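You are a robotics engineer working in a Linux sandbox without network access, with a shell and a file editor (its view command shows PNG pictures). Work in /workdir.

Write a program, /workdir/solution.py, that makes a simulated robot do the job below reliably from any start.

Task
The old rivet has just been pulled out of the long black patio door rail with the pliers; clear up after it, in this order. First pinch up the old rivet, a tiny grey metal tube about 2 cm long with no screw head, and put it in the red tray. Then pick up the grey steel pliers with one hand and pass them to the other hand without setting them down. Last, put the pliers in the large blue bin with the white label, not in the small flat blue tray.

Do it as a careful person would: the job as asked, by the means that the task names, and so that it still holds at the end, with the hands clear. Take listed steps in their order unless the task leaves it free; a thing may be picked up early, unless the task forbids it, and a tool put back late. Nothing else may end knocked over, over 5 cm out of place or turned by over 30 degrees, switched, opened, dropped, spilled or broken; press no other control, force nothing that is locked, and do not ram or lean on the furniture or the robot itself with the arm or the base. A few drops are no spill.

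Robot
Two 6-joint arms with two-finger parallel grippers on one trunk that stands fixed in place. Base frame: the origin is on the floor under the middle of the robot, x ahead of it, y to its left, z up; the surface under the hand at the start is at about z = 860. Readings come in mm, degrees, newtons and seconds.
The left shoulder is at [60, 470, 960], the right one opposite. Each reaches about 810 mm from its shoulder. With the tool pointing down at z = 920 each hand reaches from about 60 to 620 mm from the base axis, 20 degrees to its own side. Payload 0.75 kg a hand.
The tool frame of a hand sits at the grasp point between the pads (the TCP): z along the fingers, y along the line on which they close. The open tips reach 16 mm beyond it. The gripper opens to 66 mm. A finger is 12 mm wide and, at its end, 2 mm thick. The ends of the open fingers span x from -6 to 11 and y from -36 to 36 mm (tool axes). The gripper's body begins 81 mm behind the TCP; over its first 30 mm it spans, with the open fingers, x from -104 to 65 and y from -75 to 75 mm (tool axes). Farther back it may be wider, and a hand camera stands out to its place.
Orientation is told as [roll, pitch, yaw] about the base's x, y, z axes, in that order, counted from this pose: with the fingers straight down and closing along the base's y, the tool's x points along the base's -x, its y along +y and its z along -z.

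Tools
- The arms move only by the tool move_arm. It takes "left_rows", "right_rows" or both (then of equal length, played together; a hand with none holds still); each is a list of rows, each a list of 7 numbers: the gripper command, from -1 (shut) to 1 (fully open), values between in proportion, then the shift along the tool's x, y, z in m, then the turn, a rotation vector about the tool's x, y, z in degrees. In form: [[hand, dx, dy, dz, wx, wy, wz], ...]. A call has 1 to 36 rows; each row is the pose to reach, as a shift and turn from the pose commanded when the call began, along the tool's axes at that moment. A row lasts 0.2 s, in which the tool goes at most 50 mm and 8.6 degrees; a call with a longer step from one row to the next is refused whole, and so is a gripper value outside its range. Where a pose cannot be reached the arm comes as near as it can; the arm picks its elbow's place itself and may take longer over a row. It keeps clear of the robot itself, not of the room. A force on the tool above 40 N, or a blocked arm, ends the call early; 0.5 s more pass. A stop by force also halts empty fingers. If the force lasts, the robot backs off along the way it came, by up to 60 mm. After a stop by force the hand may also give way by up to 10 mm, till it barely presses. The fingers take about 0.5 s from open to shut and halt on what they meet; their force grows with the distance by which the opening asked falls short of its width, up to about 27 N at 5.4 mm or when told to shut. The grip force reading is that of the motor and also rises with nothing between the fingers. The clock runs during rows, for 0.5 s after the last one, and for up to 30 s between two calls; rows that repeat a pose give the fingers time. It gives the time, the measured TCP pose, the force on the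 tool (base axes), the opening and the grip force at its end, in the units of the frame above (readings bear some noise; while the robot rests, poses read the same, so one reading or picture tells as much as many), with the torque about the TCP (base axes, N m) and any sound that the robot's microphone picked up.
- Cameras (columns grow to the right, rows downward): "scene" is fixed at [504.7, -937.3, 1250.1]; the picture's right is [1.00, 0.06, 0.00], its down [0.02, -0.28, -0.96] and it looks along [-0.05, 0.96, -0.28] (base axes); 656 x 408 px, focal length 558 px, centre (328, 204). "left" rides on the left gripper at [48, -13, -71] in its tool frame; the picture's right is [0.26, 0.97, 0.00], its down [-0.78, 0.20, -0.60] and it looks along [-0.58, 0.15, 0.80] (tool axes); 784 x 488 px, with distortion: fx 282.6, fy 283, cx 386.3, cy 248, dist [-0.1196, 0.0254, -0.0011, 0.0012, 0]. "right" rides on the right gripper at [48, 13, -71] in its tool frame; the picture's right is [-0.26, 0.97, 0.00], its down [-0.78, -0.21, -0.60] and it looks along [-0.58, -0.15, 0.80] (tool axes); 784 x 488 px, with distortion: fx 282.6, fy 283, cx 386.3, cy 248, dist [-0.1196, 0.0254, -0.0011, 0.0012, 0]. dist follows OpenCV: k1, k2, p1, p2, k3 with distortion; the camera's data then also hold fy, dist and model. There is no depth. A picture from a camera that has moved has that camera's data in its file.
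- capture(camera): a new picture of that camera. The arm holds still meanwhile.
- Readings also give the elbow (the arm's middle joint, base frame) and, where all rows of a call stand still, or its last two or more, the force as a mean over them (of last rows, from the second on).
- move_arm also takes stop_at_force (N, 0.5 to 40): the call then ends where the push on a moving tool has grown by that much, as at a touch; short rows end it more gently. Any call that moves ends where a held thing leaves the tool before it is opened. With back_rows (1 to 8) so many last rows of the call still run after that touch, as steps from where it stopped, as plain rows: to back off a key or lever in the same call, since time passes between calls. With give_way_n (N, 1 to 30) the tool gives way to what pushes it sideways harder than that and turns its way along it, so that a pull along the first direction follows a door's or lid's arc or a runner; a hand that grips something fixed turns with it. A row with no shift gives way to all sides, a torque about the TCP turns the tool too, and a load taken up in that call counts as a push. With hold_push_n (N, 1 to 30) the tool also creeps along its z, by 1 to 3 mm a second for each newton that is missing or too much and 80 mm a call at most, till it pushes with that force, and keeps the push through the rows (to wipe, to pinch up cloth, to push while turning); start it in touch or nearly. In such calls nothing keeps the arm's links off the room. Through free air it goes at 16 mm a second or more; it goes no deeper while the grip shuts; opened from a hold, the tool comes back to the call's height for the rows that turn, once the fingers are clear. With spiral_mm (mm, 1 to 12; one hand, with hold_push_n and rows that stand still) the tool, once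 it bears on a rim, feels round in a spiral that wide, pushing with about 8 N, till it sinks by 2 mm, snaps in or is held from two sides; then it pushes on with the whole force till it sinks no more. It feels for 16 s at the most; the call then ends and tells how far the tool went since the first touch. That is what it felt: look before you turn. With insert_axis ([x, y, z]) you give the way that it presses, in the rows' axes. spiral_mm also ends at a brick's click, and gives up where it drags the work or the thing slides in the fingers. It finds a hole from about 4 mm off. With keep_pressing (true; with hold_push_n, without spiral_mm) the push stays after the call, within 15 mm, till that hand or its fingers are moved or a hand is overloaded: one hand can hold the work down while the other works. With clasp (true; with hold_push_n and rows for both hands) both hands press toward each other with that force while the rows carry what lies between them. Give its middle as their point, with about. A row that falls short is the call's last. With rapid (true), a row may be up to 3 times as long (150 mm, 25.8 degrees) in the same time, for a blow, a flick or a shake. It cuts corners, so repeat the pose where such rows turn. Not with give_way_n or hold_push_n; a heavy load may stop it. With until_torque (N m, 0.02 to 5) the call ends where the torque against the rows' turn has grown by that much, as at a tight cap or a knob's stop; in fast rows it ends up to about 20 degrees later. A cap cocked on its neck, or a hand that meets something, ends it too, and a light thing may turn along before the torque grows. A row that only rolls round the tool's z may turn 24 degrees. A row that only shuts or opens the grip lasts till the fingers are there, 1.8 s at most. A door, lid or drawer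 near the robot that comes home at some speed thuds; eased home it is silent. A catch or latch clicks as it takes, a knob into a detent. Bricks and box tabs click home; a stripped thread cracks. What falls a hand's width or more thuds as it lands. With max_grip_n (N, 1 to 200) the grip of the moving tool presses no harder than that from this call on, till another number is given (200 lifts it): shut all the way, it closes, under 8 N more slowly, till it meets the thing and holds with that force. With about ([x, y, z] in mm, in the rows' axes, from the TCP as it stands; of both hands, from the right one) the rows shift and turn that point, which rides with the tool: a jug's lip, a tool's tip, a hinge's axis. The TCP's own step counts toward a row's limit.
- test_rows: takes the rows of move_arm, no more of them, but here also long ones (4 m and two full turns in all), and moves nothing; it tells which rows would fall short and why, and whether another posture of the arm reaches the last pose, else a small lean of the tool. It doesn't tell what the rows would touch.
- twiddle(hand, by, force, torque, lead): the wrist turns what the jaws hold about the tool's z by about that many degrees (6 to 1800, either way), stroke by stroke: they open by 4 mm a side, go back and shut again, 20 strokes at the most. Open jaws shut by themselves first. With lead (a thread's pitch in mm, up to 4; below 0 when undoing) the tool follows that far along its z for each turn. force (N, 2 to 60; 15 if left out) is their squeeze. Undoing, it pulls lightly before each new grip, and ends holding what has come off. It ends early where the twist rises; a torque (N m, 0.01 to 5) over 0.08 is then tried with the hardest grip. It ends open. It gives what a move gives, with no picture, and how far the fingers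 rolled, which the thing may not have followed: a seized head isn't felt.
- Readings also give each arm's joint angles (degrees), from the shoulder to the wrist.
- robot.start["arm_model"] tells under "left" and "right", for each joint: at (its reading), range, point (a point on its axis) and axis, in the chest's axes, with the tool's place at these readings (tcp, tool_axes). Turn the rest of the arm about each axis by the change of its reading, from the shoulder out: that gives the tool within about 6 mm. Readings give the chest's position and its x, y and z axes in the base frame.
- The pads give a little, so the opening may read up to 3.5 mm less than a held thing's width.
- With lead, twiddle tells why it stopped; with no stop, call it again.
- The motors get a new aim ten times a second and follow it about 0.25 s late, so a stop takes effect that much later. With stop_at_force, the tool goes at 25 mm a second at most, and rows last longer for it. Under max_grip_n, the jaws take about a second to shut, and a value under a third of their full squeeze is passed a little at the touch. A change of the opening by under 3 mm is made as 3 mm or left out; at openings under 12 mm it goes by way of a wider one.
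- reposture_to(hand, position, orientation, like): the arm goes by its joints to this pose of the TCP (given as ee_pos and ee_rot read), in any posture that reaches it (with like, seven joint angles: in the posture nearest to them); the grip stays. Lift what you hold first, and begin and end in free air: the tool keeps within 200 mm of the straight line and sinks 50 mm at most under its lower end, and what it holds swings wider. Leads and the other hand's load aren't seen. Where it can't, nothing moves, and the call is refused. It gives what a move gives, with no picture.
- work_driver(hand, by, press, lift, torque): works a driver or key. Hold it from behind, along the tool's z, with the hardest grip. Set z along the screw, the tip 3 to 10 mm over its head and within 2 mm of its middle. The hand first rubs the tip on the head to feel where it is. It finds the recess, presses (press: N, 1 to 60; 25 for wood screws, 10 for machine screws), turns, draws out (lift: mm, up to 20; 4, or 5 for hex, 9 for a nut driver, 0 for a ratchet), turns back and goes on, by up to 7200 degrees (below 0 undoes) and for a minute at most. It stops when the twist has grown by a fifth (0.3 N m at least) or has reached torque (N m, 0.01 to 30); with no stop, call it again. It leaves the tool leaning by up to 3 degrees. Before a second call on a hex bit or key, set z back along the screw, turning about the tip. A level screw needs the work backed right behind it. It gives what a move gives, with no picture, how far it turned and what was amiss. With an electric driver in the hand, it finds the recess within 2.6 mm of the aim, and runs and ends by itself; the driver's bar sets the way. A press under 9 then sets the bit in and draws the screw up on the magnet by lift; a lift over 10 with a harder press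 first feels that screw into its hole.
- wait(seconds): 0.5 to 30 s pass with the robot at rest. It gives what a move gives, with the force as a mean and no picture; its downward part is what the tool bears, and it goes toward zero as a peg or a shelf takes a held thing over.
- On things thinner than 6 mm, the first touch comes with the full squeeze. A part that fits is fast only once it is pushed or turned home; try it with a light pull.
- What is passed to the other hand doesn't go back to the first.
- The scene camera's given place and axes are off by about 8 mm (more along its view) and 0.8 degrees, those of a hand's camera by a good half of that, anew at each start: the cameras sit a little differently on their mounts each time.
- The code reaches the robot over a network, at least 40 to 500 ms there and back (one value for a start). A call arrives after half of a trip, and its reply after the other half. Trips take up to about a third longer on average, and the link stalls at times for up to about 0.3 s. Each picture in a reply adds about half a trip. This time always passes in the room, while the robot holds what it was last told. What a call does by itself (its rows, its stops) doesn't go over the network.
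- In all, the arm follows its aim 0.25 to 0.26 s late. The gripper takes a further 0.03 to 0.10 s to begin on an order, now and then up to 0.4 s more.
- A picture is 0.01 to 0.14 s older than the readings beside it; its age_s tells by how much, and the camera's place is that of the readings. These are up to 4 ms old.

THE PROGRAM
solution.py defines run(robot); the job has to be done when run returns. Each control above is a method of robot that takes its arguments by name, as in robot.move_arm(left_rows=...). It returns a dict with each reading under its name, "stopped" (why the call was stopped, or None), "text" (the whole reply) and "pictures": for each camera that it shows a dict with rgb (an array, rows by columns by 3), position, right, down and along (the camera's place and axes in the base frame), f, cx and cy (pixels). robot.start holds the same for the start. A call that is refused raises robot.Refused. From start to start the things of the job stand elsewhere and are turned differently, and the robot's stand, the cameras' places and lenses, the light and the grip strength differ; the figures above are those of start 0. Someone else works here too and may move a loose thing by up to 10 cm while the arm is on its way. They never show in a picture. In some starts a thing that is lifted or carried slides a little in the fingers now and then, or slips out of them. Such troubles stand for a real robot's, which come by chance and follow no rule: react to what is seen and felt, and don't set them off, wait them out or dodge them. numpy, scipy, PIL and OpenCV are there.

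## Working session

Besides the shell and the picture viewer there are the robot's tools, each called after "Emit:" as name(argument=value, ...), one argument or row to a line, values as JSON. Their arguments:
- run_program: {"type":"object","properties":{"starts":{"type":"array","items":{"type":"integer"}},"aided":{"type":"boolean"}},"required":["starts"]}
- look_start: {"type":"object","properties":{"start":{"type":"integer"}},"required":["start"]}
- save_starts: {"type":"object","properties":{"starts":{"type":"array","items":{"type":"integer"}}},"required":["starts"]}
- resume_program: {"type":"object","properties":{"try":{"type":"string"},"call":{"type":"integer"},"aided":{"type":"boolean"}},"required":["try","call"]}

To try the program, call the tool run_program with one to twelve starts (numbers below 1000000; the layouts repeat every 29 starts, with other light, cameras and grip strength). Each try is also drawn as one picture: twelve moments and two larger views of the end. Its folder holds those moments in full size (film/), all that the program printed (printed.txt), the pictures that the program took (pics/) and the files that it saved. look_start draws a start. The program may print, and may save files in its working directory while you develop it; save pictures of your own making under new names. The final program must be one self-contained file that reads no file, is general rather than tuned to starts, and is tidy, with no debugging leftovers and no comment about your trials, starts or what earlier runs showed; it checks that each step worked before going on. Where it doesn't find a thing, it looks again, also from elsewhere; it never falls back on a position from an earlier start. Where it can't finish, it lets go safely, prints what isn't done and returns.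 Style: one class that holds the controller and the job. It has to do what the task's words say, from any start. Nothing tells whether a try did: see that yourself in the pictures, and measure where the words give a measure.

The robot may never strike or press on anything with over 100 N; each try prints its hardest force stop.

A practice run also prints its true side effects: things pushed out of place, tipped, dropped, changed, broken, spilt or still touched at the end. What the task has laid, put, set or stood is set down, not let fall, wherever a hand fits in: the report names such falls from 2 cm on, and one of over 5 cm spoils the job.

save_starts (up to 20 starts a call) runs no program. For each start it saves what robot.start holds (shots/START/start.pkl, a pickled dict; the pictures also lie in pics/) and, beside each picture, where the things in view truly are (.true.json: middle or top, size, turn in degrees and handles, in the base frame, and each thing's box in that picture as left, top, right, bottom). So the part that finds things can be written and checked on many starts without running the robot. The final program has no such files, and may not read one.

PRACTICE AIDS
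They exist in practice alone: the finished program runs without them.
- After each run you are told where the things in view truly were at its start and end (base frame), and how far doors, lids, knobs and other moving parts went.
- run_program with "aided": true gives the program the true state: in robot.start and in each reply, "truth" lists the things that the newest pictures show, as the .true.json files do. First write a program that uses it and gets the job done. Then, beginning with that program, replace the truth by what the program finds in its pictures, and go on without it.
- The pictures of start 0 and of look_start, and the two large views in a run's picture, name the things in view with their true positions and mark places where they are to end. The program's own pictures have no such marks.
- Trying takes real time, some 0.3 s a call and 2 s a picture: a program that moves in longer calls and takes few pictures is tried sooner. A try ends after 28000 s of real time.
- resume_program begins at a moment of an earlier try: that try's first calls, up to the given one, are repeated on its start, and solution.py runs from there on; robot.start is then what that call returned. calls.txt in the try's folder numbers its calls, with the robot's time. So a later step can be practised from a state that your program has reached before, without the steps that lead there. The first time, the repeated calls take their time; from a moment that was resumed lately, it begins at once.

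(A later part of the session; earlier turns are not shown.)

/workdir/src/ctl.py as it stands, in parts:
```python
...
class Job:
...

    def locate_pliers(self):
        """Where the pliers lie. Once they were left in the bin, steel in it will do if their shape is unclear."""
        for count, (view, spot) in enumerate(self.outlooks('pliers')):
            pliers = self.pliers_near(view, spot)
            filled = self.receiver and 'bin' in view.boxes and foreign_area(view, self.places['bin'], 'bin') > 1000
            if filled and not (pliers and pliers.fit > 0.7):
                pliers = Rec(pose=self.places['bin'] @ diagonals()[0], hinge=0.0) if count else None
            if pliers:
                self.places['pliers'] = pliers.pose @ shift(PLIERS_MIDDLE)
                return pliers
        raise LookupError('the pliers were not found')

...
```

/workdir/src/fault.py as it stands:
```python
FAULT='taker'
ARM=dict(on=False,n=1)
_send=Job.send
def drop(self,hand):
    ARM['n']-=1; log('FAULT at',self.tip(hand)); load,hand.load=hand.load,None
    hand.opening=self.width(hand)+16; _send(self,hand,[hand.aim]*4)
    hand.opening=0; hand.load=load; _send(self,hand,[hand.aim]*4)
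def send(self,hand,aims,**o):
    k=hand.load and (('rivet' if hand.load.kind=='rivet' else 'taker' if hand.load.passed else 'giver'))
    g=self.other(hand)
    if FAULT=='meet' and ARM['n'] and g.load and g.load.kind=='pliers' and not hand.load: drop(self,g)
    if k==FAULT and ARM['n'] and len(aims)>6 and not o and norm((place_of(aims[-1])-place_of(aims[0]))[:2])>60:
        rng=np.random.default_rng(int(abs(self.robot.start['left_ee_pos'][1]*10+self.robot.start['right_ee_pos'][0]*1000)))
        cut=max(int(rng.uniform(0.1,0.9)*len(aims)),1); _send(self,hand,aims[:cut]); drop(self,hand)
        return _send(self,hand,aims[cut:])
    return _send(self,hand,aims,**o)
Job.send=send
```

```bash
cd /workdir/src && short(){ grep -E "FAULT|<< drag|>> approach|<< seize|PRINT T|<< approach F|<< locate_pliers|>> put_down|>> stow|>> pass_p|<< grasp_pliers|by_colour None" ../runs/$1/log.txt | awk '/FAULT/{f=1} f' | sed 's/  */ /g; s/pose=//; s/shown=.*//; s/\[ /[/g; s/<< //; s/>> //; s/locate_pliers/LP/; s/pliers_by_colour None/none/; s/grasp_pliers None/end/; s/: the force.*//' | head -$2 | tr '\n' ';'; echo; echo; }; short 024_start25 42; short 024_start0 30; short 024_start2 40
```

```text
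[61] FAULT at [407.3 -31.1 994.3];[63] PRINT Trying again: the pliers slipped out of the left hand.;[66] LP {<[369.3 -18.5 861.7] [-0.3 0. 82.8]> hinge=1.41 ;[69] approach left <[378.6 -88. 874.9] [-175.7 -20.1 -88.3]> 24.00;[79] seize 6.60 True;[79] drag <[350.7 -86.8 880.1] [-175.9 -20.4 -103.4]>;[82] end;[86] LP {<[366.8 -18.3 863.8] [-0.8 0.6 73.9]> hinge=0.19 ;[89] approach left <[363.7 -93.3 879.7] [175.3 20.7 82.1]> 24.00;[101] seize 6.60 True;[101] drag <[374. -74.4 881.6] [175.6 20.7 112.1]>;[104] end;[108] LP {<[345.5 -9.4 864. ] [-0.2 0.1 96.3]> hinge=19.73 ;[111] approach left <[384.1 -74.2 878.3] [179.8 20.2 114.4]> 24.00;[121] seize 6.40 True;[121] drag <[374.1 -17.7 882.2] [-179.9 20. 114.7]>;[124] end;[128] LP {<[344.3 45.4 861.9] [-0.4 0.1 97.8]> hinge=19.40 ;[131] approach left <[385.1 -22.9 876.3] [175.7 5.3 115.8]> 24.00;[141] seize 6.80 True;[141] drag <[374.7 15.4 880.6] [174.9 5.9 129.9]>;[144] end;[148] LP {<[334.7 72.9 862.7] [-0.4 0.2 108.6]> hinge=24.20 ;[151] approach left <[385.8 21. 876.6] [-175.7 -10.3 -51. ]> 24.00;[162] seize 6.60 True;[162] drag <[373.3 2.9 880.3] [-176.6 -10.1 -51.8]>;[165] end;[170] LP {<[334.2 50.8 864. ] [-0.7 0.1 109. ]> hinge=24.02 ;[173] approach left <[398.7 -19.3 878.8] [-171.4 -15.3 -55.8]> 24.00;[184] seize 7.00 True;[184] drag <[386.1 26.2 882.3] [-171.6 -14.7 -56.3]>;[187] end;[192] LP {<[333.8 89.5 865.2] [-1.1 0.5 109.5]> hinge=22.90 ;[195] approach left <[391. 32.2 878.9] [179.1 0.8 129.2]> 24.00;[205] seize 6.60 True;[205] drag <[382.8 14. 877.9] [179.3 0.6 128.6]>;[208] end;[212] LP {<[334.3 69.1 863.5] [-0.4 0.1 109.5]> hinge=22.90 ;[215] approach left <[401.9 -3.4 878.8] [175.6 20.2 124.2]> 24.00;[225] seize 6.20 True;[225] drag <[391.7 15.2 883.9] [175.5 20.5 123.1]>;[228] end;

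[59] FAULT at [518.6 93.1 1011.1];[61] PRINT Trying again: the pliers slipped out of the left hand.;[63] none;[63] none;[65] LP {<[536.1 115.7 874. ] [-3.4 -0.6 104.2]> hinge=-1.61 ;[65] approach left <[543.5 83.5 887.7] [176.4 19.4 103. ]> 58.00;[69] none;[69] end;[73] LP {<[539.9 148.2 861.2] [-6.3 5.5 101.2]> hinge=0.16 ;[73] approach left <[544.8 116.6 876.6] [-173.7 -5.5 -78.8]> 58.00;[79] none;[79] end;[82] none;[82] none;[84] LP {<[473.2 55.4 863. ] [-0. 0. -158.2]> hinge=0.00};[86] approach left <[530.6 100.9 877.3] [172. -10. 30.1]> 24.00;[93] none;[93] end;[96] none;[96] none;[98] LP {<[474. 53.9 862.9] [-0. 0. -158.4]> hinge=0.00};[100] approach left <[536.2 101.9 878.2] [-172. 10. -150.1]> 24.00;[104] none;[104] end;[107] none;[107] none;[109] LP {<[474.1 54.1 862.9] [-0. 0. -158.5]> hinge=0.00};

[58] FAULT at [449.2 -33.9 1024.6];[60] PRINT Trying again: the pliers slipped out of the left hand.;[63] none;[63] none;[65] none;[65] none;[67] none;[70] none;[70] none;[73] none;[73] none;[75] LP {<[371.3 -102.6 896. ] [-0.7 -1.8 105.7]> hinge=6.55 ;[75] approach left <[377.8 -126.4 905.9] [-179.1 -33.2 -74.8]> 58.00;[84] none;[84] end;[88] LP {<[378.4 -101.2 865.8] [0.3 -0.1 105.1]> hinge=11.22 ;[91] approach left <[368.3 -171.2 881.4] [168.5 40. 91.5]> 24.00;[95] none;[95] end;[99] LP {<[372.1 -103.7 892.4] [-4.2 -2.2 105.2]> hinge=7.56 ;[99] approach left <[378.8 -132.3 905. ] [175. 32.7 102.3]> 58.00;[104] none;[104] end;[108] LP {<[371.5 -104. 893.1] [-6.4 -4.6 105.6]> hinge=8.03 ;[108] approach left <[377.8 -131.9 904.3] [172.2 35.1 100.6]> 58.00;[113] none;[113] end;[117] LP {<[371.4 -102.4 891.1] [-1.3 -3.2 105.1]> hinge=8.88 ;[117] approach left <[377.7 -126.5 900.4] [-178.5 -31.8 -75.7]> 58.00;[133] seize 21.50 True;[133] end;[133] stow_pliers left;[134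] PRINT Trying again: stopped in row 6 (left hand);[134] stow_pliers left;[135] PRINT Trying again: stopped in row 6 (left hand);[135] stow_pliers left;[136] PRINT Trying again: stopped in row 6 (left hand);[136] stow_pliers left;[150] none;[150] none;
```

View /workdir/runs/024_start25/film.png

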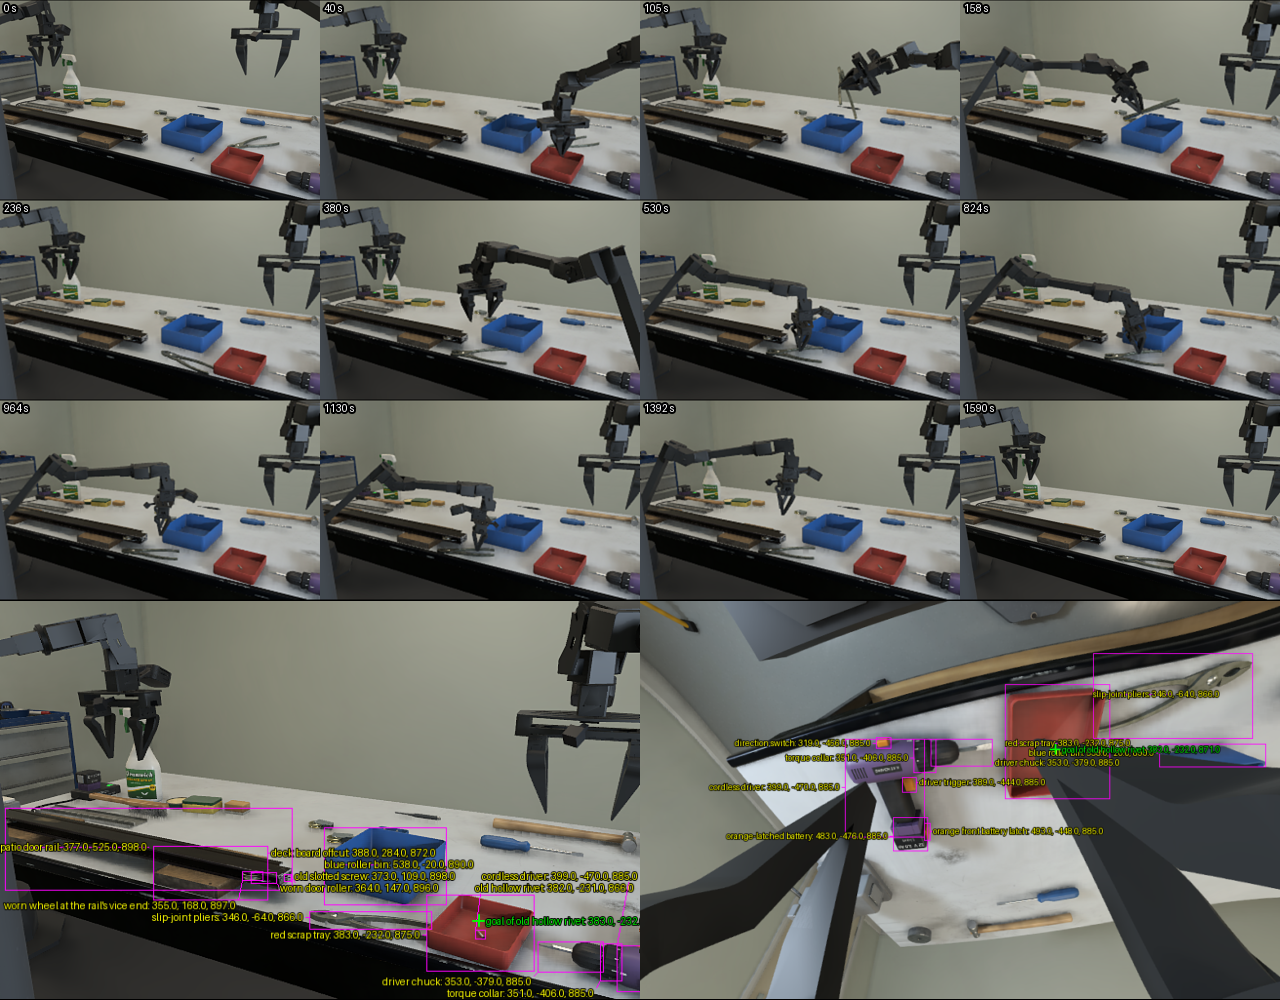

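```bash
cd /workdir/src; ls; wc -l geo.py see.py plan.py ctl.py dbg.py fault.py; cat ctl.py
```

```text
boxes.pkl
build.py
ctl.py
ctl_v1.py
ctl_v2.py
ctl_v4.py
ctl_v5.py
ctl_v6.py
ctl_v7.py
dbg.py
fake.py
fault.py
g.sh
geo.py
geo_v7.py
half.png
lg.sh
m.png
m1.png
off.py
off2.py
passes.pkl
pl_off.py
plan.py
plan_v7.py
pn.pkl
rj.pkl
rr_see.pkl
rr_see_v5.pkl
rv.py
rvd.py
see.py
see_exp.py
see_old.py
see_v2.py
see_v3.py
see_v4.py
see_v5.py
see_v6.py
see_v7.py
t1.py
t10.py
t11.py
t12.py
t13.py
t14.out
t14.py
t15.py
t16.py
t17.py
t18.py
t19.py
t2.py
t20.py
t21.py
t22.py
t23.py
t24.py
t25.py
t26.py
t27.py
t28.py
t29.py
t3.py
t30.py
t31.py
t32.py
t33.py
t34.py
t35.py
t36.py
t37.py
t38.py
t39.py
t4.py
t5.py
t6.py
t7.py
t8.py
t9.py
tidy1.py
  159 geo.py
  443 see.py
   88 plan.py
  737 ctl.py
   58 dbg.py
   17 fault.py
 1502 total
from plan import *
class Job:
    """Controls the two arms and does the job.

    A move that is stopped, ends far from its goal or loses a load raises InterruptedError, which ends the present step.
    The next step begins from what the hands hold and the cameras show.
    """

    def __init__(self, robot):
        self.robot, self.state = robot, robot.start
        self.hands = self.left, self.right = self.new_hand('left'), self.new_hand('right')
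        self.places, self.tried = {}, []
        self.clutter = np.zeros(MAP_CELLS.shape[:2], bool)
        self.carried, self.fumbled, self.receiver, self.stowed = set(), set(), None, False
        self.drags = self.failed_passes = 0

    # Controller

    def new_hand(self, name):
        start = self.robot.start
        tool, chain = read_pose(start, name), chain_of(start, name)
        nominal = inv(tool) @ camera_of(start['pictures'][name])
        return Rec(name=name, chain=chain, side=np.sign(chain.shoulder[1]), aim=tool, opening=FULL_OPENING,
                   load=None, exit=None, nominal=nominal, mount=nominal, mount_fit=0.0, tilt=np.eye(3),
                   home=shift(270, 0.75 * chain.shoulder[1], BENCH_Z + 260) @ DOWN,
                   sag=np.array([0, -1.2, -0.25, 0, -0.1, 0]), friction=np.array([0.19, 0.85, 0.32, 0.23, 0.22, 0.2]))

    def other(self, hand):
        return self.left if hand is self.right else self.right

    def holder(self):
        return next((hand for hand in self.hands if hand.load), None)

    def tool(self, hand):
        """The tool's pose as read, with the tilt that the pictures have shown."""
        return turned(hand.tilt, read_pose(self.state, hand.name))

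    def tip(self, hand):
        return carry(self.tool(hand), TIP)

    def joints(self, hand):
        return inverse(hand.chain, read_pose(self.state, hand.name))[0]

    def joints_for(self, hand, tools):
        return inverse(hand.chain, within_reach(hand.chain, turned(hand.tilt.T, tools)))[0]

    def room(self, hand, tools):
        return inverse(hand.chain, turned(hand.tilt.T, tools))[1]

    def width(self, hand):
        return self.state[hand.name + '_grip_width']

    def load_parts(self, hand):
        has_pliers = hand.load and hand.load.kind == 'pliers'
        return [carry(hand.load.pose, part) for part in PLIERS_BLOCKS] if has_pliers else []

    def send(self, hand, aims, **options):
        """Play tool poses as rows."""
        for first in range(0, len(aims), 36):
            part = np.array(aims[first:first + 36])
            steps = inv(hand.aim) @ part
            grip = np.full(len(part), 2 * hand.opening / FULL_OPENING - 1)
            rows = np.column_stack([grip, place_of(steps) / 1000, turn_of(steps)])
            self.state = self.robot.move_arm(**{hand.name + '_rows': rows.tolist()}, **options)
            hand.aim = read_pose(self.state, hand.name) if self.state['stopped'] else part[-1]
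            self.check_loads()
            if self.state['stopped']:
                raise InterruptedError(self.state['stopped'])

    def check_loads(self):
        for hand in self.hands:
            if hand.load and self.width(hand) < EMPTY_WIDTH:
                kind, hand.load = hand.load.kind, None
                self.places[kind] = pose(place=self.tip(hand))
                self.fumbled.add(kind)
                raise InterruptedError(f'the {kind} slipped out of the {hand.name} hand')

    def follow(self, hand, path, pace=1.0, free=True):
        """Take the joints along a path, leading each by the sag and friction that it has shown so far.

        A free move ends with the lead for friction taken back, so that the arm doesn't creep on.
        """
        path = np.unwrap(path, period=360, axis=0)
        if (np.abs(np.clip(path[-1], *hand.chain.limits.T) - path[-1]) > 6).any():
            raise InterruptedError(f'a pose is out of reach for the {hand.name} arm')
        path, leads, way = np.clip(path, *(hand.chain.limits + [2, -2]).T), [], np.zeros(6)
        for step in np.diff(path, axis=0):
            way = np.clip(way + step / 0.12, -1, 1)
            leads.append(hand.sag + hand.friction * way)
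        course = np.vstack([inverse(hand.chain, hand.aim)[0], path[1:] + leads])
        poses = forward(hand.chain, course)
        steps = inv(poses[:-1]) @ poses[1:]
        effort = np.max([norm(place_of(steps), axis=1) / 30, norm(turn_of(steps), axis=1) / 5.5,
                         np.abs(np.diff(course, axis=0)).max(1) / 6], 0)
        effort = np.r_[0, np.cumsum(effort + 1e-6)] / pace
        count = int(effort[-1]) + 3
        speed = np.minimum(np.minimum(np.arange(count), np.arange(count)[::-1]) + 1, 3)
        marks = np.cumsum(speed) / speed.sum() * effort[-1]
        rows = np.column_stack([np.interp(marks, effort, column) for column in course.T])
        ending = [rows[-1], rows[-1], path[-1] + hand.sag] if free else [rows[-1]]
        self.send(hand, forward(hand.chain, np.vstack([rows, *ending])))
        if norm(place_of(forward(hand.chain, path[-1])) - place_of(self.tool(hand))) > 45:
            raise InterruptedError(f'the {hand.name} arm fell short')
        if free:
            miss = np.clip(path[-1] - self.joints(hand), -1.5, 1.5)
            hand.sag += 0.4 * miss
            hand.friction = np.clip(hand.friction + 0.25 * miss * way, 0.05, 1.6)

    def slide(self, hand, goal, pace=0.6, free=True):
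        """Move the tool on a straight line."""
        here = self.tool(hand)
        part, step = np.linspace(0, 1, 25)[:, None], inv(here) @ goal
        path = self.joints_for(hand, here @ shift(*(part * place_of(step)).T) @ spin(*(part * turn_of(step)).T))
        self.follow(hand, path, pace, free)

    def settle(self, hand, goal, within=3.0):
        """Slide to a pose and correct until the fingertips are read there."""
        for _ in range(4):
            self.slide(hand, goal)
            if norm(self.tip(hand) - carry(goal, TIP)) < within:
                break

    def rise(self, hand):
        """Leave a tight place by its exit, and take the fingertips up to the height for travel."""
        if hand.exit is not None:
            goal, hand.exit = hand.exit, None
            self.slide(hand, goal)
        tool = self.tool(hand)
        missing = BENCH_Z + TRAVEL_HEIGHT + (30 if self.load_parts(hand) else 0) - self.tip(hand)[2]
        if missing > 15:
            way = UP if hand.load else unit(UP - tool[:3, 2])
            self.slide(hand, pose(place=way * missing / way[2]) @ tool, 0.5 if hand.load else 0.8)

    def travel(self, hand, goal, opening=FULL_OPENING):
        """Go to a pose by the joints, in an arc that keeps the hand and its load above the things on the bench."""
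        self.rise(hand)
        hand.opening = 0 if hand.load else opening
        points = np.vstack([hand_points(FULL_OPENING), *self.load_parts(hand)])
        path = np.linspace(self.joints(hand), self.joints_for(hand, goal), 40)
        arc = np.sin(np.linspace(0, np.pi, 40))[:, None] * [0, -2, 0, 0, 0, 0]
        for _ in range(15):
            lowest = carry(forward(hand.chain, path), points)[..., 2].min(1)
            if lowest.min() > min(lowest[0], lowest[-1], BENCH_Z + TRAVEL_HEIGHT) - 3:
                break
            path = path + arc
        self.follow(hand, path, 0.6 if hand.load else 1.0)

    def park(self, hand):
        if norm(place_of(self.tool(hand)) - place_of(hand.home)) > 40:
            self.travel(hand, hand.home)

    def set_out(self, hand, goal, opening=FULL_OPENING):
        """Travel with the other arm out of the way."""
        self.park(self.other(hand))
        self.travel(hand, goal, opening)

    def touch(self, hand, goal, steps=8):
        """Bring the fingertips down at a pose, then lower the arm until they bear lightly on what is there."""
        self.slide(hand, goal @ shift(z=-2), 0.35, free=False)
        step = np.degrees(3.5 / norm(self.tip(hand) - hand.chain.shoulder)) * np.eye(6)[1]
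        stalls = 0
        for _ in range(steps):
            before = self.tip(hand)[2]
            self.send(hand, [forward(hand.chain, inverse(hand.chain, hand.aim)[0] + step)] * 2)
            stalls = stalls + 1 if before - self.tip(hand)[2] < 1.2 else 0
            if stalls > 1 or stalls and self.state[hand.name + '_contact_force'][2] > 10:
                break

    def grip(self, hand, opening, **options):
        hand.opening = float(np.clip(opening, 0, FULL_OPENING))
        for _ in range(3):
            with suppress(InterruptedError):
                return self.send(hand, [hand.aim] * 4, **options)

    def seize(self, hand, kind, widths, held, passed=False):
        """Shut the fingers on a thing at a pose in the tool's frame. They open again unless it has the right width.

        Fingers that close on a slant stop half way, so that the arm can follow the lower one down.
        """
        opening, half_way = hand.opening, max(widths[1], 13)
        if 0.1 < abs(self.tool(hand)[2, 1]) and not passed:
            self.grip(hand, half_way)
        self.grip(hand, 0)
        if widths[0] < self.width(hand) < widths[1]:
            hand.load = Rec(kind=kind, pose=held, passed=passed)
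            self.carried.add(kind)
        else:
            self.grip(hand, opening)
        return hand.load is not None

    def let_go(self, hand, by=14):
        if hand.load:
            middle = PLIERS_MIDDLE if hand.load.kind == 'pliers' else 0
            self.places[hand.load.kind] = self.tool(hand) @ hand.load.pose @ shift(middle)
        hand.load = None
        self.grip(hand, self.width(hand) + by, max_grip_n=200)

    # Looking

    def view_of(self, hand, picture):
        if hand.mount_fit < 0.85 and self.width(hand) > FULL_OPENING - 1:
            mount, fit = calibrate_mount(picture, hand.nominal, self.width(hand))
            if fit > hand.mount_fit:
                hand.mount, hand.mount_fit = mount, fit
        tool = turned(hand.tilt, camera_of(picture) @ inv(hand.nominal))
        return make_view(picture, tool, hand.mount, self.width(hand), self.load_parts(hand))

    def look(self, hand):
        return self.view_of(hand, self.robot.capture(camera=hand.name)['pictures'][hand.name])

    def level(self, hand, view, frame):
        """Learn the hand's true tilt from a thing that lies flat; returns that thing's corrected frame."""
        turn = spin(*np.degrees(np.cross(frame[:3, 2], UP)))[:3, :3]
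        hand.tilt = turn @ hand.tilt
        correction = turned(turn, view.tool) @ inv(view.tool)
        view.tool, view.camera = correction @ view.tool, correction @ view.camera
        return correction @ frame

    def see_boxes(self, hand, view, below=None):
        """Update the places of the tray and the bin; returns the kinds seen. Less will do of the one below the hand."""
        view.boxes = []
        for kind in sorted(BOXES, key=lambda kind: -getattr(view, kind).sum()):
            doubt = (4, 0.7 if view.boxes else 2.5)
            box = find_box(view, kind, WORK_AREA, 400, doubt, self.places.get(kind), 0.2 if kind == below else 0.3)
            if box and tilt_of(box.pose) < 9:
                self.places[kind] = box.pose if view.boxes else self.level(hand, view, box.pose)
                view.boxes.append(kind)
        return view.boxes

    def see_clutter(self, view):
        low, low_seen = flatten(view, view.clutter, WORK_AREA @ shift(z=10), MAP_HALF, MAP_STEP)
        high, high_seen = flatten(view, view.clutter, WORK_AREA @ shift(z=35), MAP_HALF, MAP_STEP)
        solid = cv2.morphologyEx(((low > 0.5) & (high > 0.5)).astype(np.uint8), cv2.MORPH_OPEN, np.ones((3, 3))) > 0
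        self.clutter = np.where(low_seen & high_seen, solid, self.clutter)

    def look_around(self, hand):
        view = self.look(hand)
        self.see_boxes(hand, view)
        self.see_clutter(view)
        return view

    def gaze(self, hand, target, distance, aside):
        """Look at a place on the bench past the fingertips. With the pliers in them, the clearest sight is sought."""
        parts, eye, way = self.load_parts(hand), place_of(hand.mount), place_of(target) - hand.chain.shoulder
        trial = grid(turn=(-30, 0, 30), pitch=range(-50, 21, 5), across=range(-90, 91, 30) if parts else (0,),
                     up=(-20, 0, 20) if parts else (20,), distance=(distance, distance + 80))
        heading = np.degrees(np.arctan2(way[1], way[0]) - np.arctan(trial.across / 70)) + aside * hand.side + trial.turn
        tools = (levelled(pose(place=place_of(target))) @ spin(z=heading) @ spin(y=trial.pitch) @ DOWN
                 @ pose(place=-eye - trial.distance[:, None] * unit(TIP + vector(trial.up, trial.across, 0) - eye)))
        lowest = carry(tools, np.vstack([TIP, *parts]))[..., 2].min(1)
        cost = (lack(self.room(hand, tools), 12, 10) + lack(lowest, BENCH_Z + TRAVEL_HEIGHT, 5)
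                + ((trial.pitch - 5) / 20) ** 2 + (trial.turn / 30) ** 2 + trial.distance / 20)
        if parts:
            blank = make_view(self.robot.start['pictures'][hand.name], np.eye(4), hand.mount, self.width(hand), parts)
            corners = carry(levelled(target), along_edges(box_corners(BOXES['bin']), 20)[0])
            cost -= 25 * project(blank, carry(inv(tools), corners))[1].mean(1)
        self.set_out(hand, tools[cost.argmin()])
        return self.look_around(hand)

    def outlooks(self, kind, hand=None, distance=250):
        """Views from ever more places: of the place where a thing was last seen, then of the whole work area."""
        spots = [shift(x, y, BENCH_Z) for x, y in SURVEY_SPOTS[::1 if kind in ('rivet', 'tray') else -1]]
        hint = self.places.get(kind)
        if hint is not None:
            for aside in (0, 70):
                yield self.gaze(hand or self.nearer_hand(hint), hint, distance, aside), hint
            spots.sort(key=lambda spot: apart(spot, hint))
        for aside, spot in product((0, -45), spots):
            yield self.gaze(self.nearer_hand(spot), spot, distance, aside), spot

    def nearer_hand(self, frame):
        return self.left if frame[1, 3] > 60 else self.right

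    def locate_box(self, kind, hand=None):
        if not any(kind in view.boxes for view, _ in self.outlooks(kind, hand, 290)):
< truncated lines 365-534 >
...       """Carry a small load at the height of its goal, so that it can't fall far. False if that way is blocked."""
        path = np.linspace(self.joints(hand), self.joints_for(hand, goal), 25)
        tools = turned(hand.tilt, forward(hand.chain, path))
        tools = shift(z=carry(goal, TIP)[2] - carry(tools, TIP[None])[:, 0, 2]) @ tools
        if self.crowding(carry(tools, hand_points(self.width(hand)))).max() > 1:
            return False
        self.settle(hand, tools[0], 6)
        self.follow(hand, self.joints_for(hand, tools), 0.6)
        return True

    def bring(self, hand, kind, plan, heights, low=False):
        """Lower the load into a box in stages, looking at the box from each. A low carry goes straight to the last.

        If the box doesn't show from there, the hand looks from farther back; found in its old place, it counts as seen.
        """
        confirmed = False
        for _ in range(3):
            skimmed = low and self.skim(hand, shift(z=heights[-1]) @ plan(hand).tool)
            if not skimmed:
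                self.set_out(hand, shift(z=heights[0]) @ plan(hand).tool)
            for height in (() if skimmed else heights[:-1]) + heights[-1:] * 4:
                before = self.places[kind]
                if height < heights[0]:
                    self.settle(hand, shift(z=height) @ plan(hand).tool, 5)
                seen = kind in self.see_boxes(hand, self.look(hand), kind)
                confirmed = confirmed or seen and height == heights[-1]
                if height == heights[-1] and apart(self.places[kind], before) < 8:
                    break
            if confirmed:
                goal = plan(hand).tool
                self.settle(hand, shift(z=heights[-1] - 12) @ goal)
                return self.slide(hand, goal, 0.35)
            self.locate_box(kind, hand)
            confirmed = apart(self.places[kind], before) < 25
        raise InterruptedError(f'the {kind} is not where it was seen')

    def put_down(self, hand, next_hand=None):
        """Lay what a hand holds on a free place of the bench, within reach of the hand that is to take it up again."""
        trial = grid(x=range(430, 641, 30), y=range(-330, 331, 30), yaw=range(0, 360, 30))
        lying = shift(trial.x, trial.y, BENCH_Z + PLIERS_THICKNESS / 2) @ spin(z=trial.yaw) @ shift(-PLIERS_MIDDLE)
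        tools = lying @ inv(hand.load.pose)
        cost = self.crowding(carry(lying, pliers_points(25))) + apart(tools, self.tool(hand)) / 200
        cost += lack(560, apart(tools, pose(place=(next_hand or hand).chain.shoulder)), 30)
        best, _ = self.choose(hand, tools, cost + (self.joints_for(hand, tools)[:, 5] / 150) ** 2, 44)
        self.set_out(hand, shift(z=TRAVEL_HEIGHT) @ tools[best])
        self.touch(hand, shift(z=8) @ tools[best])
        self.let_go(hand)

    # The rivet

    def rivet_near(self, view, spot, radius, least=0.48):
        """The ground under the rivet near a spot, or None. A mark where many pinches came to nothing doesn't count."""
        rivet = find_rivet(view, levelled(spot), radius, least)
        return None if rivet is None or sum(apart(tool, rivet) < 25 for tool in self.tried) > 6 else rivet

    def locate_rivet(self):
        """Where the rivet lies. Once it has been carried, the tray is searched first."""
        for view, spot in self.outlooks('rivet'):
            if 'rivet' in self.carried and 'tray' in view.boxes:
                if foreign_area(view, self.places['tray'], 'tray') > 30:
                    return self.places['tray']
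            rivet = self.rivet_near(view, spot, 190)
            if rivet is not None:
                return rivet
        raise LookupError('the rivet was not found')

    def pinch_rivet(self, hand, rivet):
        """Go down on the rivet and pinch it. Looks on the way correct the aim, or end the try if it has been moved."""
        grasp = self.rivet_grasp(hand, rivet)
        if not self.approach(hand, rivet @ grasp.tool, grasp.opening):
            return
        hand.opening = grasp.opening
        for height, tolerance in ((55, 35), (18, 10)):
            self.settle(hand, rivet @ grasp.tool @ shift(z=-height))
            seen = self.rivet_near(self.look(hand), rivet, 45, 0.38)
            if seen is None:
                return
            self.places['rivet'] = seen = seen if seen[:3, 0] @ rivet[:3, 0] > 0 else seen @ spin(z=180)
            if apart(seen, rivet) > tolerance or abs(turn_of(inv(rivet) @ seen)[2]) > 25:
                return
            rivet = seen
        self.touch(hand, rivet @ grasp.tool)
        self.seize(hand, 'rivet', grasp.widths, inv(grasp.tool))

    def clear_rivet(self):
        """Take the next step with the rivet. True once it is seen in the tray."""
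        hand = self.holder()
        if hand:
            self.bring(hand, 'tray', self.rivet_drop, (130, 38), low=True)
            self.let_go(hand, 12)
            return False
        self.places['rivet'] = rivet = self.locate_rivet()
        if self.inside('tray', rivet):
            return True
        for kind in BOXES:
            if kind not in self.places:
                self.locate_box(kind)
        hand = min(self.hands, key=lambda hand: self.rivet_grasp(hand, rivet).cost + self.rivet_drop(hand).cost)
        self.pinch_rivet(hand, rivet)
        return False

    # The pliers

    def pliers_near(self, view, spot):
        """The pliers in a view: on the bench or, once they have been carried, in the bin or propped up on something."""
        flat = levelled(spot, BENCH_Z + PLIERS_THICKNESS / 2) @ shift(-PLIERS_MIDDLE)
        found = [pliers_by_colour(view, [flat], 200, doubt=(4, 1.5 if view.boxes else 2.5))]
        if 'pliers' in self.carried and 'bin' in view.boxes:
            floors = self.places['bin'] @ shift(-PLIERS_MIDDLE, 0, BOX_WALL + PLIERS_THICKNESS / 2 + np.array([0, 15]))
            within = peer_into(view, self.places['bin'], 'bin')
            found.append(pliers_by_edges(within, floors, 50, 180, (0, 10, 22), (6, 6)))
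        if 'pliers' in self.carried and not any(pliers and pliers.fit > 0.75 for pliers in found):
            found.append(pliers_by_colour(view, shift(z=np.array([12, 35, 60])) @ flat, 200, doubt=(15, 15)))
        likely = [pliers for pliers in found if pliers and pliers.fit > 0.62]
        return max(likely, key=lambda pliers: pliers.gain, default=None)

    def locate_pliers(self):
        """Where the pliers lie. Once they were left in the bin, steel in it will do if their shape is unclear."""
        for count, (view, spot) in enumerate(self.outlooks('pliers')):
            pliers = self.pliers_near(view, spot)
            filled = self.receiver and 'bin' in view.boxes and foreign_area(view, self.places['bin'], 'bin') > 1000
            if filled and not (pliers and pliers.fit > 0.7):
                pliers = Rec(pose=self.places['bin'] @ diagonals()[0], hinge=0.0) if count else None
            if pliers:
                self.places['pliers'] = pliers.pose @ shift(PLIERS_MIDDLE)
                return pliers
        raise LookupError('the pliers were not found')

    def next_grasp(self, pliers):
        """The hand that is to pick the pliers up, its grasp, and whether that hand has already been passed them."""
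        if self.receiver:
            grasp = self.pliers_grasp(self.receiver, pliers, 'balance')
            if grasp.cost < 40:
                return self.receiver, grasp, True
        options = [(hand, self.pliers_grasp(hand, pliers, 'handle'), False) for hand in self.hands]
        return min(options, key=lambda option: option[1].cost + self.taking(self.other(option[0])).cost)

    def grasp_pliers(self, pliers):
        """Go down on the pliers and grip them. Looks on the way correct the aim, or end the try if they were moved.

        A handle caught across its corners would not stay in the fingers, so that hold only serves to draw them nearer.
        """
        def goal(back=0):
            return pliers.pose @ grip_line(grasp.x, grasp.side, pliers.hinge) @ grasp.tool @ shift(z=-back)

        hand, grasp, passed = self.next_grasp(pliers)
        if not grasp.final:
            way = unit((hand.chain.shoulder - place_of(pliers.pose)) * [1, 1, 0])
            self.gaze(hand, pose(place=110 * way) @ pliers.pose, 290, 0)
        free = self.lie_free(pliers)
        if not self.approach(hand, goal(), grasp.opening):
            return
        for back, opening, tolerance, doubt in ((75, FULL_OPENING, 35, (4, 2)), (24, grasp.opening, 10, (1.5, 0.7))):
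            hand.opening = opening
            self.settle(hand, goal(back))
            pliers = pliers_by_colour(self.look(hand), [pliers.pose], tolerance, 15, (pliers.hinge,),
                                      doubt if free else (8, 6))
            if pliers is None:
                return
            self.places['pliers'] = pliers.pose @ shift(PLIERS_MIDDLE)
        self.touch(hand, goal(), 8 if free else 3)
        if self.seize(hand, 'pliers', HANDLE_WIDTHS if grasp.side else BODY_WIDTHS, grasp.held):
            hand.load.passed, hand.load.side = passed, grasp.side
            askew = grasp.side and self.width(hand) > SQUARE_HANDLE_WIDTH and self.drags < 3
            if free and (askew or not grasp.final):
                self.draw_nearer(hand, pliers.pose)
            elif not grasp.final:
                self.put_down(hand)

    def draw_nearer(self, hand, pliers):
        goal = self.drag(hand, pliers)
        self.drags += 1
        try:
            self.slide(hand, goal, 0.35)
            self.slide(hand, shift(z=-2) @ goal, 0.35, free=False)
        finally:
            self.let_go(hand)

    def pass_pliers(self, giver):
        """Hand the pliers over. The giver opens only once the other hand has them.

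        If they can't be seen or gripped, they are laid down for a new start; only then is the way in tried unseen.
        """
        def goal(back=0):
            shut = shift(TAKE_AT) @ spin(z=giver.load.side * pliers.hinge / 2) @ shift(-TAKE_AT)
            return pliers.pose @ shut @ inv(taken) @ shift(z=-back)

        taker = self.other(giver)
        taken = self.taking(taker).held
        self.set_out(giver, self.meeting(giver, taken))
        pinch = self.tool(giver) @ shift(*TIP)
        guesses = pinch @ spin(y=np.arange(-40, 41, 10)) @ TIP_TO_TOOL @ giver.load.pose @ FLIP
        for attempt, aside in enumerate((0, 25, -25)):
            pliers = Rec(pose=self.tool(giver) @ giver.load.pose @ FLIP, hinge=3.0)
            self.travel(taker, goal(125) @ shift(y=aside))
            view = self.look(taker)
            seen = pliers_by_edges(view, guesses, 50, 20, (0, 8, 16, 25), (12, 8))
            if seen is None and (attempt < 2 or not self.failed_passes):
                continue
            pliers = follow_pliers(view, seen or pliers, 24)
            self.settle(taker, goal(100), 10)
            taker.exit = self.tool(taker)
            for back, radius in ((70, 24), (45, 16), (25, 10)):
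                self.settle(taker, goal(back), 5)
                pliers = follow_pliers(self.look(taker), pliers, radius)
            self.settle(taker, goal())
            if self.seize(taker, 'pliers', BODY_WIDTHS, taken, passed=True):
                giver.exit, taker.exit = self.tool(giver) @ shift(z=-100), None
                return self.let_go(giver, 16)
        self.failed_passes += 1
        self.put_down(giver)
        if self.failed_passes > 3:
            raise LookupError('the other hand does not get hold of the pliers')

    def stow_pliers(self, hand):
        """Lay the pliers along the bin's diagonal."""
        self.rise(self.other(hand))
        self.receiver = hand
        pinch = place_of(inv(hand.load.pose) @ shift(*TIP) @ shift(z=-TAKE_DEPTH))
        along = np.interp(self.width(hand), *BODY_TAPER) - pinch[0]
        hand.load.pose = hand.load.pose @ shift(-along)
        self.bring(hand, 'bin', lambda hand: self.stowing(hand, hand.load.pose[None]), (150, 110, 80))
        hand.exit = shift(z=TRAVEL_HEIGHT) @ self.tool(hand)
        self.grip(hand, 0, max_grip_n=3)
        self.let_go(hand)
        self.stowed = True

    def clear_pliers(self):
        """Take the next step with the pliers. True once they have been passed and are seen in the bin.

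        Where the other hand could not reach the bin, they are laid down for it, so that the pass goes the other way.
        If they fell into the bin, they are taken up again to be set down, as long as the fingers can get at them.
        """
        hand = self.holder()
        if hand is None:
            pliers = self.locate_pliers()
            balance = pliers.pose @ shift(PLIERS_BALANCE)
            in_bin = self.inside('bin', balance) and balance[2, 3] < self.places['bin'][2, 3] + 45
            if in_bin and self.receiver and (self.stowed or sum(self.inside('bin', tool) for tool in self.tried) > 3):
                return True
            self.stowed = False
            self.grasp_pliers(pliers)
        elif hand.load.passed:
            self.stow_pliers(hand)
        elif self.taking(self.other(hand)).cost > self.taking(hand).cost + HOPELESS:
            self.put_down(hand, self.other(hand))
        else:
            self.pass_pliers(hand)
        return False

    # The whole job

    def survey(self):
        """Have the hand that will hold the pliers last look at the bin."""
        self.locate_box('bin', self.other(self.nearer_hand(self.places.get('pliers', WORK_AREA))))
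        return True

    def withdraw(self):
        for hand in self.hands:
            if hand.load:
                self.put_down(hand)
        for hand in sorted(self.hands, key=lambda hand: hand.exit is None):
            self.park(hand)
        return True

    def persist(self, step, tries):
        """Repeat a step until it reports success. False if it never does."""
        for _ in range(tries):
            try:
                if step():
                    return True
            except (InterruptedError, ValueError, cv2.error, self.robot.Refused) as stop:
                print(f'Trying again: {stop}.')
            except LookupError as trouble:
                print(f'Giving up: {trouble}.')
                break
        return False

    def run(self):
        self.persist(self.first_look, 1)
        rivet_done = self.persist(self.clear_rivet, 16)
        pliers_done = rivet_done and self.persist(self.survey, 3) and self.persist(self.clear_pliers, 30)
        if pliers_done and 'pliers' in self.fumbled:
            rivet_done = self.persist(self.clear_rivet, 8)
        clear = self.persist(self.withdraw, 4)
        steps = {'put the rivet in the red tray': rivet_done, 'pass the pliers to the other hand': self.receiver,
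                 'put the pliers in the blue bin': pliers_done, 'take the hands clear': clear}
        for step, done in steps.items():
            print('Done:' if done else 'Not done:', step)


def run(robot):
    Job(robot).run()
```

```bash
cd /workdir/src; sed -n 280,460p ctl.py
```

```text
        return box is not None and (np.abs(place_of(inv(box) @ frame)[:2]) < BOXES[kind][:2] / 2).all()

    def box_around(self, frame):
        return next((kind for kind in BOXES if self.inside(kind, frame)), None)

    def lie_free(self, pliers):
        """Whether the pliers lie flat on the bench itself."""
        balance = pliers.pose @ shift(PLIERS_BALANCE)
        return tilt_of(balance) < 7 and balance[2, 3] < BENCH_Z + 16 and not self.box_around(balance)

    def first_look(self):
        for hand in self.hands:
            view = self.view_of(hand, self.robot.start['pictures'][hand.name])
            self.see_boxes(hand, view)
            self.see_clutter(view)
            pliers = pliers_by_colour(view, [WORK_AREA @ shift(z=4)], 350, hinges=(9,))
            if pliers:
                self.places['pliers'] = pliers.pose @ shift(PLIERS_MIDDLE)
            rivet = self.rivet_near(view, levelled(self.tool(hand)), 300)
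            if rivet is not None:
                self.places['rivet'] = rivet
        return True

    # Choosing poses

    def crowding(self, points, within=None):
        """A cost for sets of points that come near the tray, the bin or other things on the bench."""
        cost = sum(lack(box_gap(self.places[kind], size, points, kind == within).min(-1), 11, 2.5)
                   for kind, size in BOXES.items() if kind in self.places)
        empty = ~self.clutter
        if 'pliers' in self.places:
            empty |= (np.abs(carry(inv(self.places['pliers']), MAP_CELLS)[..., :2]) < [110, 30]).all(-1)
        free = np.minimum(cv2.distanceTransform(empty.astype(np.uint8), cv2.DIST_L2, 3), 50) * MAP_STEP
        side = sample(free, (points - place_of(WORK_AREA))[..., :2] / MAP_STEP + len(free) // 2)
        return cost + (0 if within else lack(np.maximum(side, points[..., 2] - BENCH_Z - 50).min(-1), 20, 4))

    def choose(self, hand, tools, cost, opening, within=None):
        """The index and the cost of the best of some tool poses. Poses that were tried before count for less."""
        room = self.room(hand, tools)
        cost = cost + lack(room, 6, 8) + lack(room, 0, 0.7)
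        for tool in self.tried:
            cost += 2.5 * np.exp(-(apart(tools, tool) / 30) ** 2 - (norm(turn_of(inv(tool) @ tools), axis=1) / 25) ** 2)
        short = np.argsort(cost)[:1500]
        points = hand_points(opening)
        placed = carry(tools[short], points)
        body_height = placed[:, points[:, 2] < -70, 2].min(1)
        cost = cost[short] + self.crowding(placed, within) + lack(body_height, BENCH_Z + 35, 5)
        return short[cost.argmin()], cost.min()

    def rivet_grasp(self, hand, rivet):
        """The tool's pose for pinching the rivet, in the frame of the ground under it."""
        options = []
        for yaws, opening, widths, extra in RIVET_PINCHES:
            trial = grid(yaw=yaws, pitch=range(-40, 41, 5), roll=range(-12, 13, 4))
            grasps = on_ground(leaning(trial.yaw, trial.pitch, trial.roll), opening)
            cost = ((trial.roll / 8) ** 2 + (trial.pitch / 25) ** 2 + (np.sin(np.radians(2 * trial.yaw)) / 0.38) ** 2
                    + (self.joints_for(hand, rivet @ grasps)[:, 5] / 200) ** 2 + extra)
            best, cost = self.choose(hand, rivet @ grasps, cost, opening)
            options.append(Rec(tool=grasps[best], opening=opening, widths=widths, cost=cost))
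        return min(options, key=lambda option: option.cost)

    def rivet_drop(self, hand):
        """The tool's pose for leaving the rivet on the tray's floor."""
        tray = self.places['tray']
        way = place_of(tray) - hand.chain.shoulder
        trial = grid(back=(0, 15, 30), yaw=(-30, 0, 30), pitch=range(-45, 1, 3), lift=(0, 6, 12))
        tools = (pose(place=place_of(tray)) @ spin(z=np.degrees(np.arctan2(way[1], way[0])))
                 @ shift(-trial.back, 0, BOX_WALL + 5 + trial.lift) @ on_ground(leaning(trial.yaw, trial.pitch, 0), 6))
        cost = (trial.back / 20) ** 2 + (trial.yaw / 40) ** 2 + (trial.pitch / 30) ** 2 + (trial.lift / 7) ** 2
        best, cost = self.choose(hand, tools, cost, 34, 'tray')
        return Rec(tool=tools[best], cost=cost)

    def pliers_grasp(self, hand, pliers, wanted):
        """The best grasp of the lying pliers; those not of the wanted kind only serve to lay them better."""
        options = []
        for kind, (xs, sides, rolls, opening) in PLIERS_GRASPS.items():
            if kind == 'slanted' and not self.lie_free(pliers):
                continue
            trial = grid(x=xs, side=sides, yaw=(0, 180), pitch=range(-40, 41, 5), roll=range(-rolls, rolls + 1, 4))
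            lines = grip_line(trial.x, trial.side, pliers.hinge)
            grasps = shift(z=-PLIERS_THICKNESS / 2) @ on_ground(leaning(trial.yaw, trial.pitch, trial.roll), opening)
            tools = pliers.pose @ lines @ grasps
            cost = ((trial.roll / (12 if any(sides) else 3)) ** 2 + (trial.pitch / 25) ** 2 + trial.yaw / 300
                    + ((trial.x - xs[0]) / 25) ** 2 + (self.joints_for(hand, tools)[:, 5] / 250) ** 2
                    + 6 * (kind != wanted))
            if kind == wanted == 'balance':
                holds = inv(lines @ grasps)[trial.roll == 0]
                stowing = np.array([self.stowing(hand, held[None]).cost for held in holds])
                cost += np.repeat(stowing - stowing.min(), len(cost) // len(stowing)) / 10
            best, cost = self.choose(hand, tools, cost, opening, self.box_around(pliers.pose @ shift(PLIERS_BALANCE)))
            square = on_ground(leaning(trial.yaw[best], trial.pitch[best], 0), opening)
            held = inv(lines[best] @ shift(z=-PLIERS_THICKNESS / 2) @ square)
            options.append(Rec(final=kind == wanted, x=trial.x[best], side=trial.side[best], tool=grasps[best],
                               held=held, opening=opening, cost=cost))
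        return min(options, key=lambda option: option.cost)

    def drag(self, hand, pliers):
        """The tool's pose after sliding and turning gripped pliers over free bench, to bring their handles in reach."""
        start = self.tool(hand)
        held = inv(start) @ pliers
        points = np.vstack([hand_points(50), carry(held, pliers_points(10))])
        trial = grid(x=range(-120, 41, 20), y=range(-120, 121, 20), turn=range(-60, 61, 15))
        cost = np.hypot(trial.x, trial.y) / 100 + (trial.turn / 50) ** 2
        for part in (0.25, 0.5, 0.75, 1):
            tools = shift(part * trial.x, part * trial.y, 2) @ turned(spin(z=part * trial.turn)[:, :3, :3], start)
            cost += self.crowding(carry(tools, points))
            cost += lack(self.room(hand, tools), min(self.room(hand, start), 0), 3)
        handles = tools @ held @ shift(-75)
        cost += lack(620, apart(handles, pose(place=hand.chain.shoulder)), 25)
        cost += lack(apart(handles, pliers @ shift(-75)), 30, 10)
        cost += self.crowding(carry(handles, level_rectangle(70, 130))) / 8
        return tools[(cost + (np.abs(self.joints_for(hand, tools) - self.joints(hand)).max(1) / 90) ** 6).argmin()]

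    def stowing(self, hand, holds):
        """The best of the given holds of the pliers, and the tool's pose for laying them on the bin's floor."""
        trial = grid(hold=range(len(holds)), way=range(4), slope=(-24, -17, -11, -5, 0, 5, 10), roll=range(-15, 16, 5),
                     lift=(0, 4, 8, 12, 16, 20, 25, 30, 36))
        hold = trial.hold.astype(int)
        lying = (diagonals()[trial.way.astype(int)] @ shift(PLIERS_BALANCE) @ spin(y=-trial.slope) @ spin(x=trial.roll)
                 @ shift(-PLIERS_BALANCE))
        tools = lying @ inv(holds)[hold]
        lowest = np.minimum(carry(lying, pliers_points())[..., 2].min(1), carry(tools, fingertips(44))[..., 2].min(1))
        raised = shift(z=BOX_WALL + 1 + trial.lift - lowest)
        tools = self.places['bin'] @ raised @ tools
        fall = (raised @ lying @ shift(PLIERS_BALANCE))[:, 2, 3] - BOX_WALL - PLIERS_THICKNESS / 2
        cost = ((fall / 7) ** 2 + lack(-fall, -38, 1) + ((180 - tilt_of(tools)) / 30) ** 2 + (trial.slope / 12) ** 2
                + (self.joints_for(hand, tools)[:, 5] / 150) ** 2)
        best, cost = self.choose(hand, tools, cost, 44, 'bin')
        return Rec(held=holds[hold[best]], tool=tools[best], cost=cost)

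    def taking(self, hand):
        return self.stowing(hand, body_holds(180, -np.arange(0, 37, 4.0)))

    def meeting(self, giver, taken):
        """The giver's pose for the pass. The pliers hang head down, so that they can't topple in the pinch."""
        taker = self.other(giver)
        side = taker.side
        trial = grid(x=(400, 440, 480), y=(-90, -30, 30), z=(180, 220, 260), yaw=range(-30, 31, 15),
                     tip=range(-20, 31, 10), turn=(-20, 0, 20))
        hanging = pose(np.column_stack([-UP, [-side, 0, 0], [0, side, 0]])) @ shift(-PLIERS_BALANCE)
        frames = (shift(trial.x, side * trial.y, BENCH_Z + trial.z) @ spin(z=trial.yaw) @ spin(x=side * trial.tip)
                  @ spin(y=trial.turn) @ hanging)
        giving, taking = frames @ FLIP @ inv(giver.load.pose), frames @ inv(taken)
        cost = ((trial.yaw / 40) ** 2 + (trial.turn / 20) ** 2 + ((trial.tip - 5) / 15) ** 2 + trial.z / 100
                + ((trial.y + 30) / 100) ** 2)
        cost += np.minimum(self.crowding(carry(shift(trial.x, side * trial.y, BENCH_Z), level_rectangle(90, 90))), 1)
        for hand, tools in ((giver, giving), (taker, taking), (taker, taking @ shift(z=-120))):
            joints = self.joints_for(hand, tools)
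            lowest = carry(tools, np.vstack([hand_points(FULL_OPENING), [0, 0, -hand.chain.hand - 30]]))[..., 2].min(1)
            cost += lack(self.room(hand, tools), 30, 8) + lack(lowest, BENCH_Z + 110, 10)
            cost += lack(joints[:, 4], 30, 8) + (joints[:, 3] / 150) ** 2 + (joints[:, 5] / 200) ** 2
        return giving[cost.argmin()]

    # Reaching, carrying and setting down

    def approach(self, hand, grasp, opening):
        """Travel to a place above a grasp. False if something turns out to be in its way."""
        points, within = carry(grasp, hand_points(opening)), self.box_around(grasp)
        before = self.crowding(points, within)
        self.tried.append(grasp)
        self.set_out(hand, grasp @ shift(z=-TRAVEL_HEIGHT - 20))
        self.look_around(hand)
        return self.crowding(points, within) < 2 * before + 15

    def skim(self, hand, goal):
        """Carry a small load at the height of its goal, so that it can't fall far. False if that way is blocked."""
        path = np.linspace(self.joints(hand), self.joints_for(hand, goal), 25)
        tools = turned(hand.tilt, forward(hand.chain, path))
        tools = shift(z=carry(goal, TIP)[2] - carry(tools, TIP[None])[:, 0, 2]) @ tools
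        if self.crowding(carry(tools, hand_points(self.width(hand)))).max() > 1:
            return False
        self.settle(hand, tools[0], 6)
        self.follow(hand, self.joints_for(hand, tools), 0.6)
        return True

    def bring(self, hand, kind, plan, heights, low=False):
        """Lower the load into a box in stages, looking at the box from each. A low carry goes straight to the last.

        If the box doesn't show from there, the hand looks from farther back; found in its old place, it counts as seen.
        """
        confirmed = False
```

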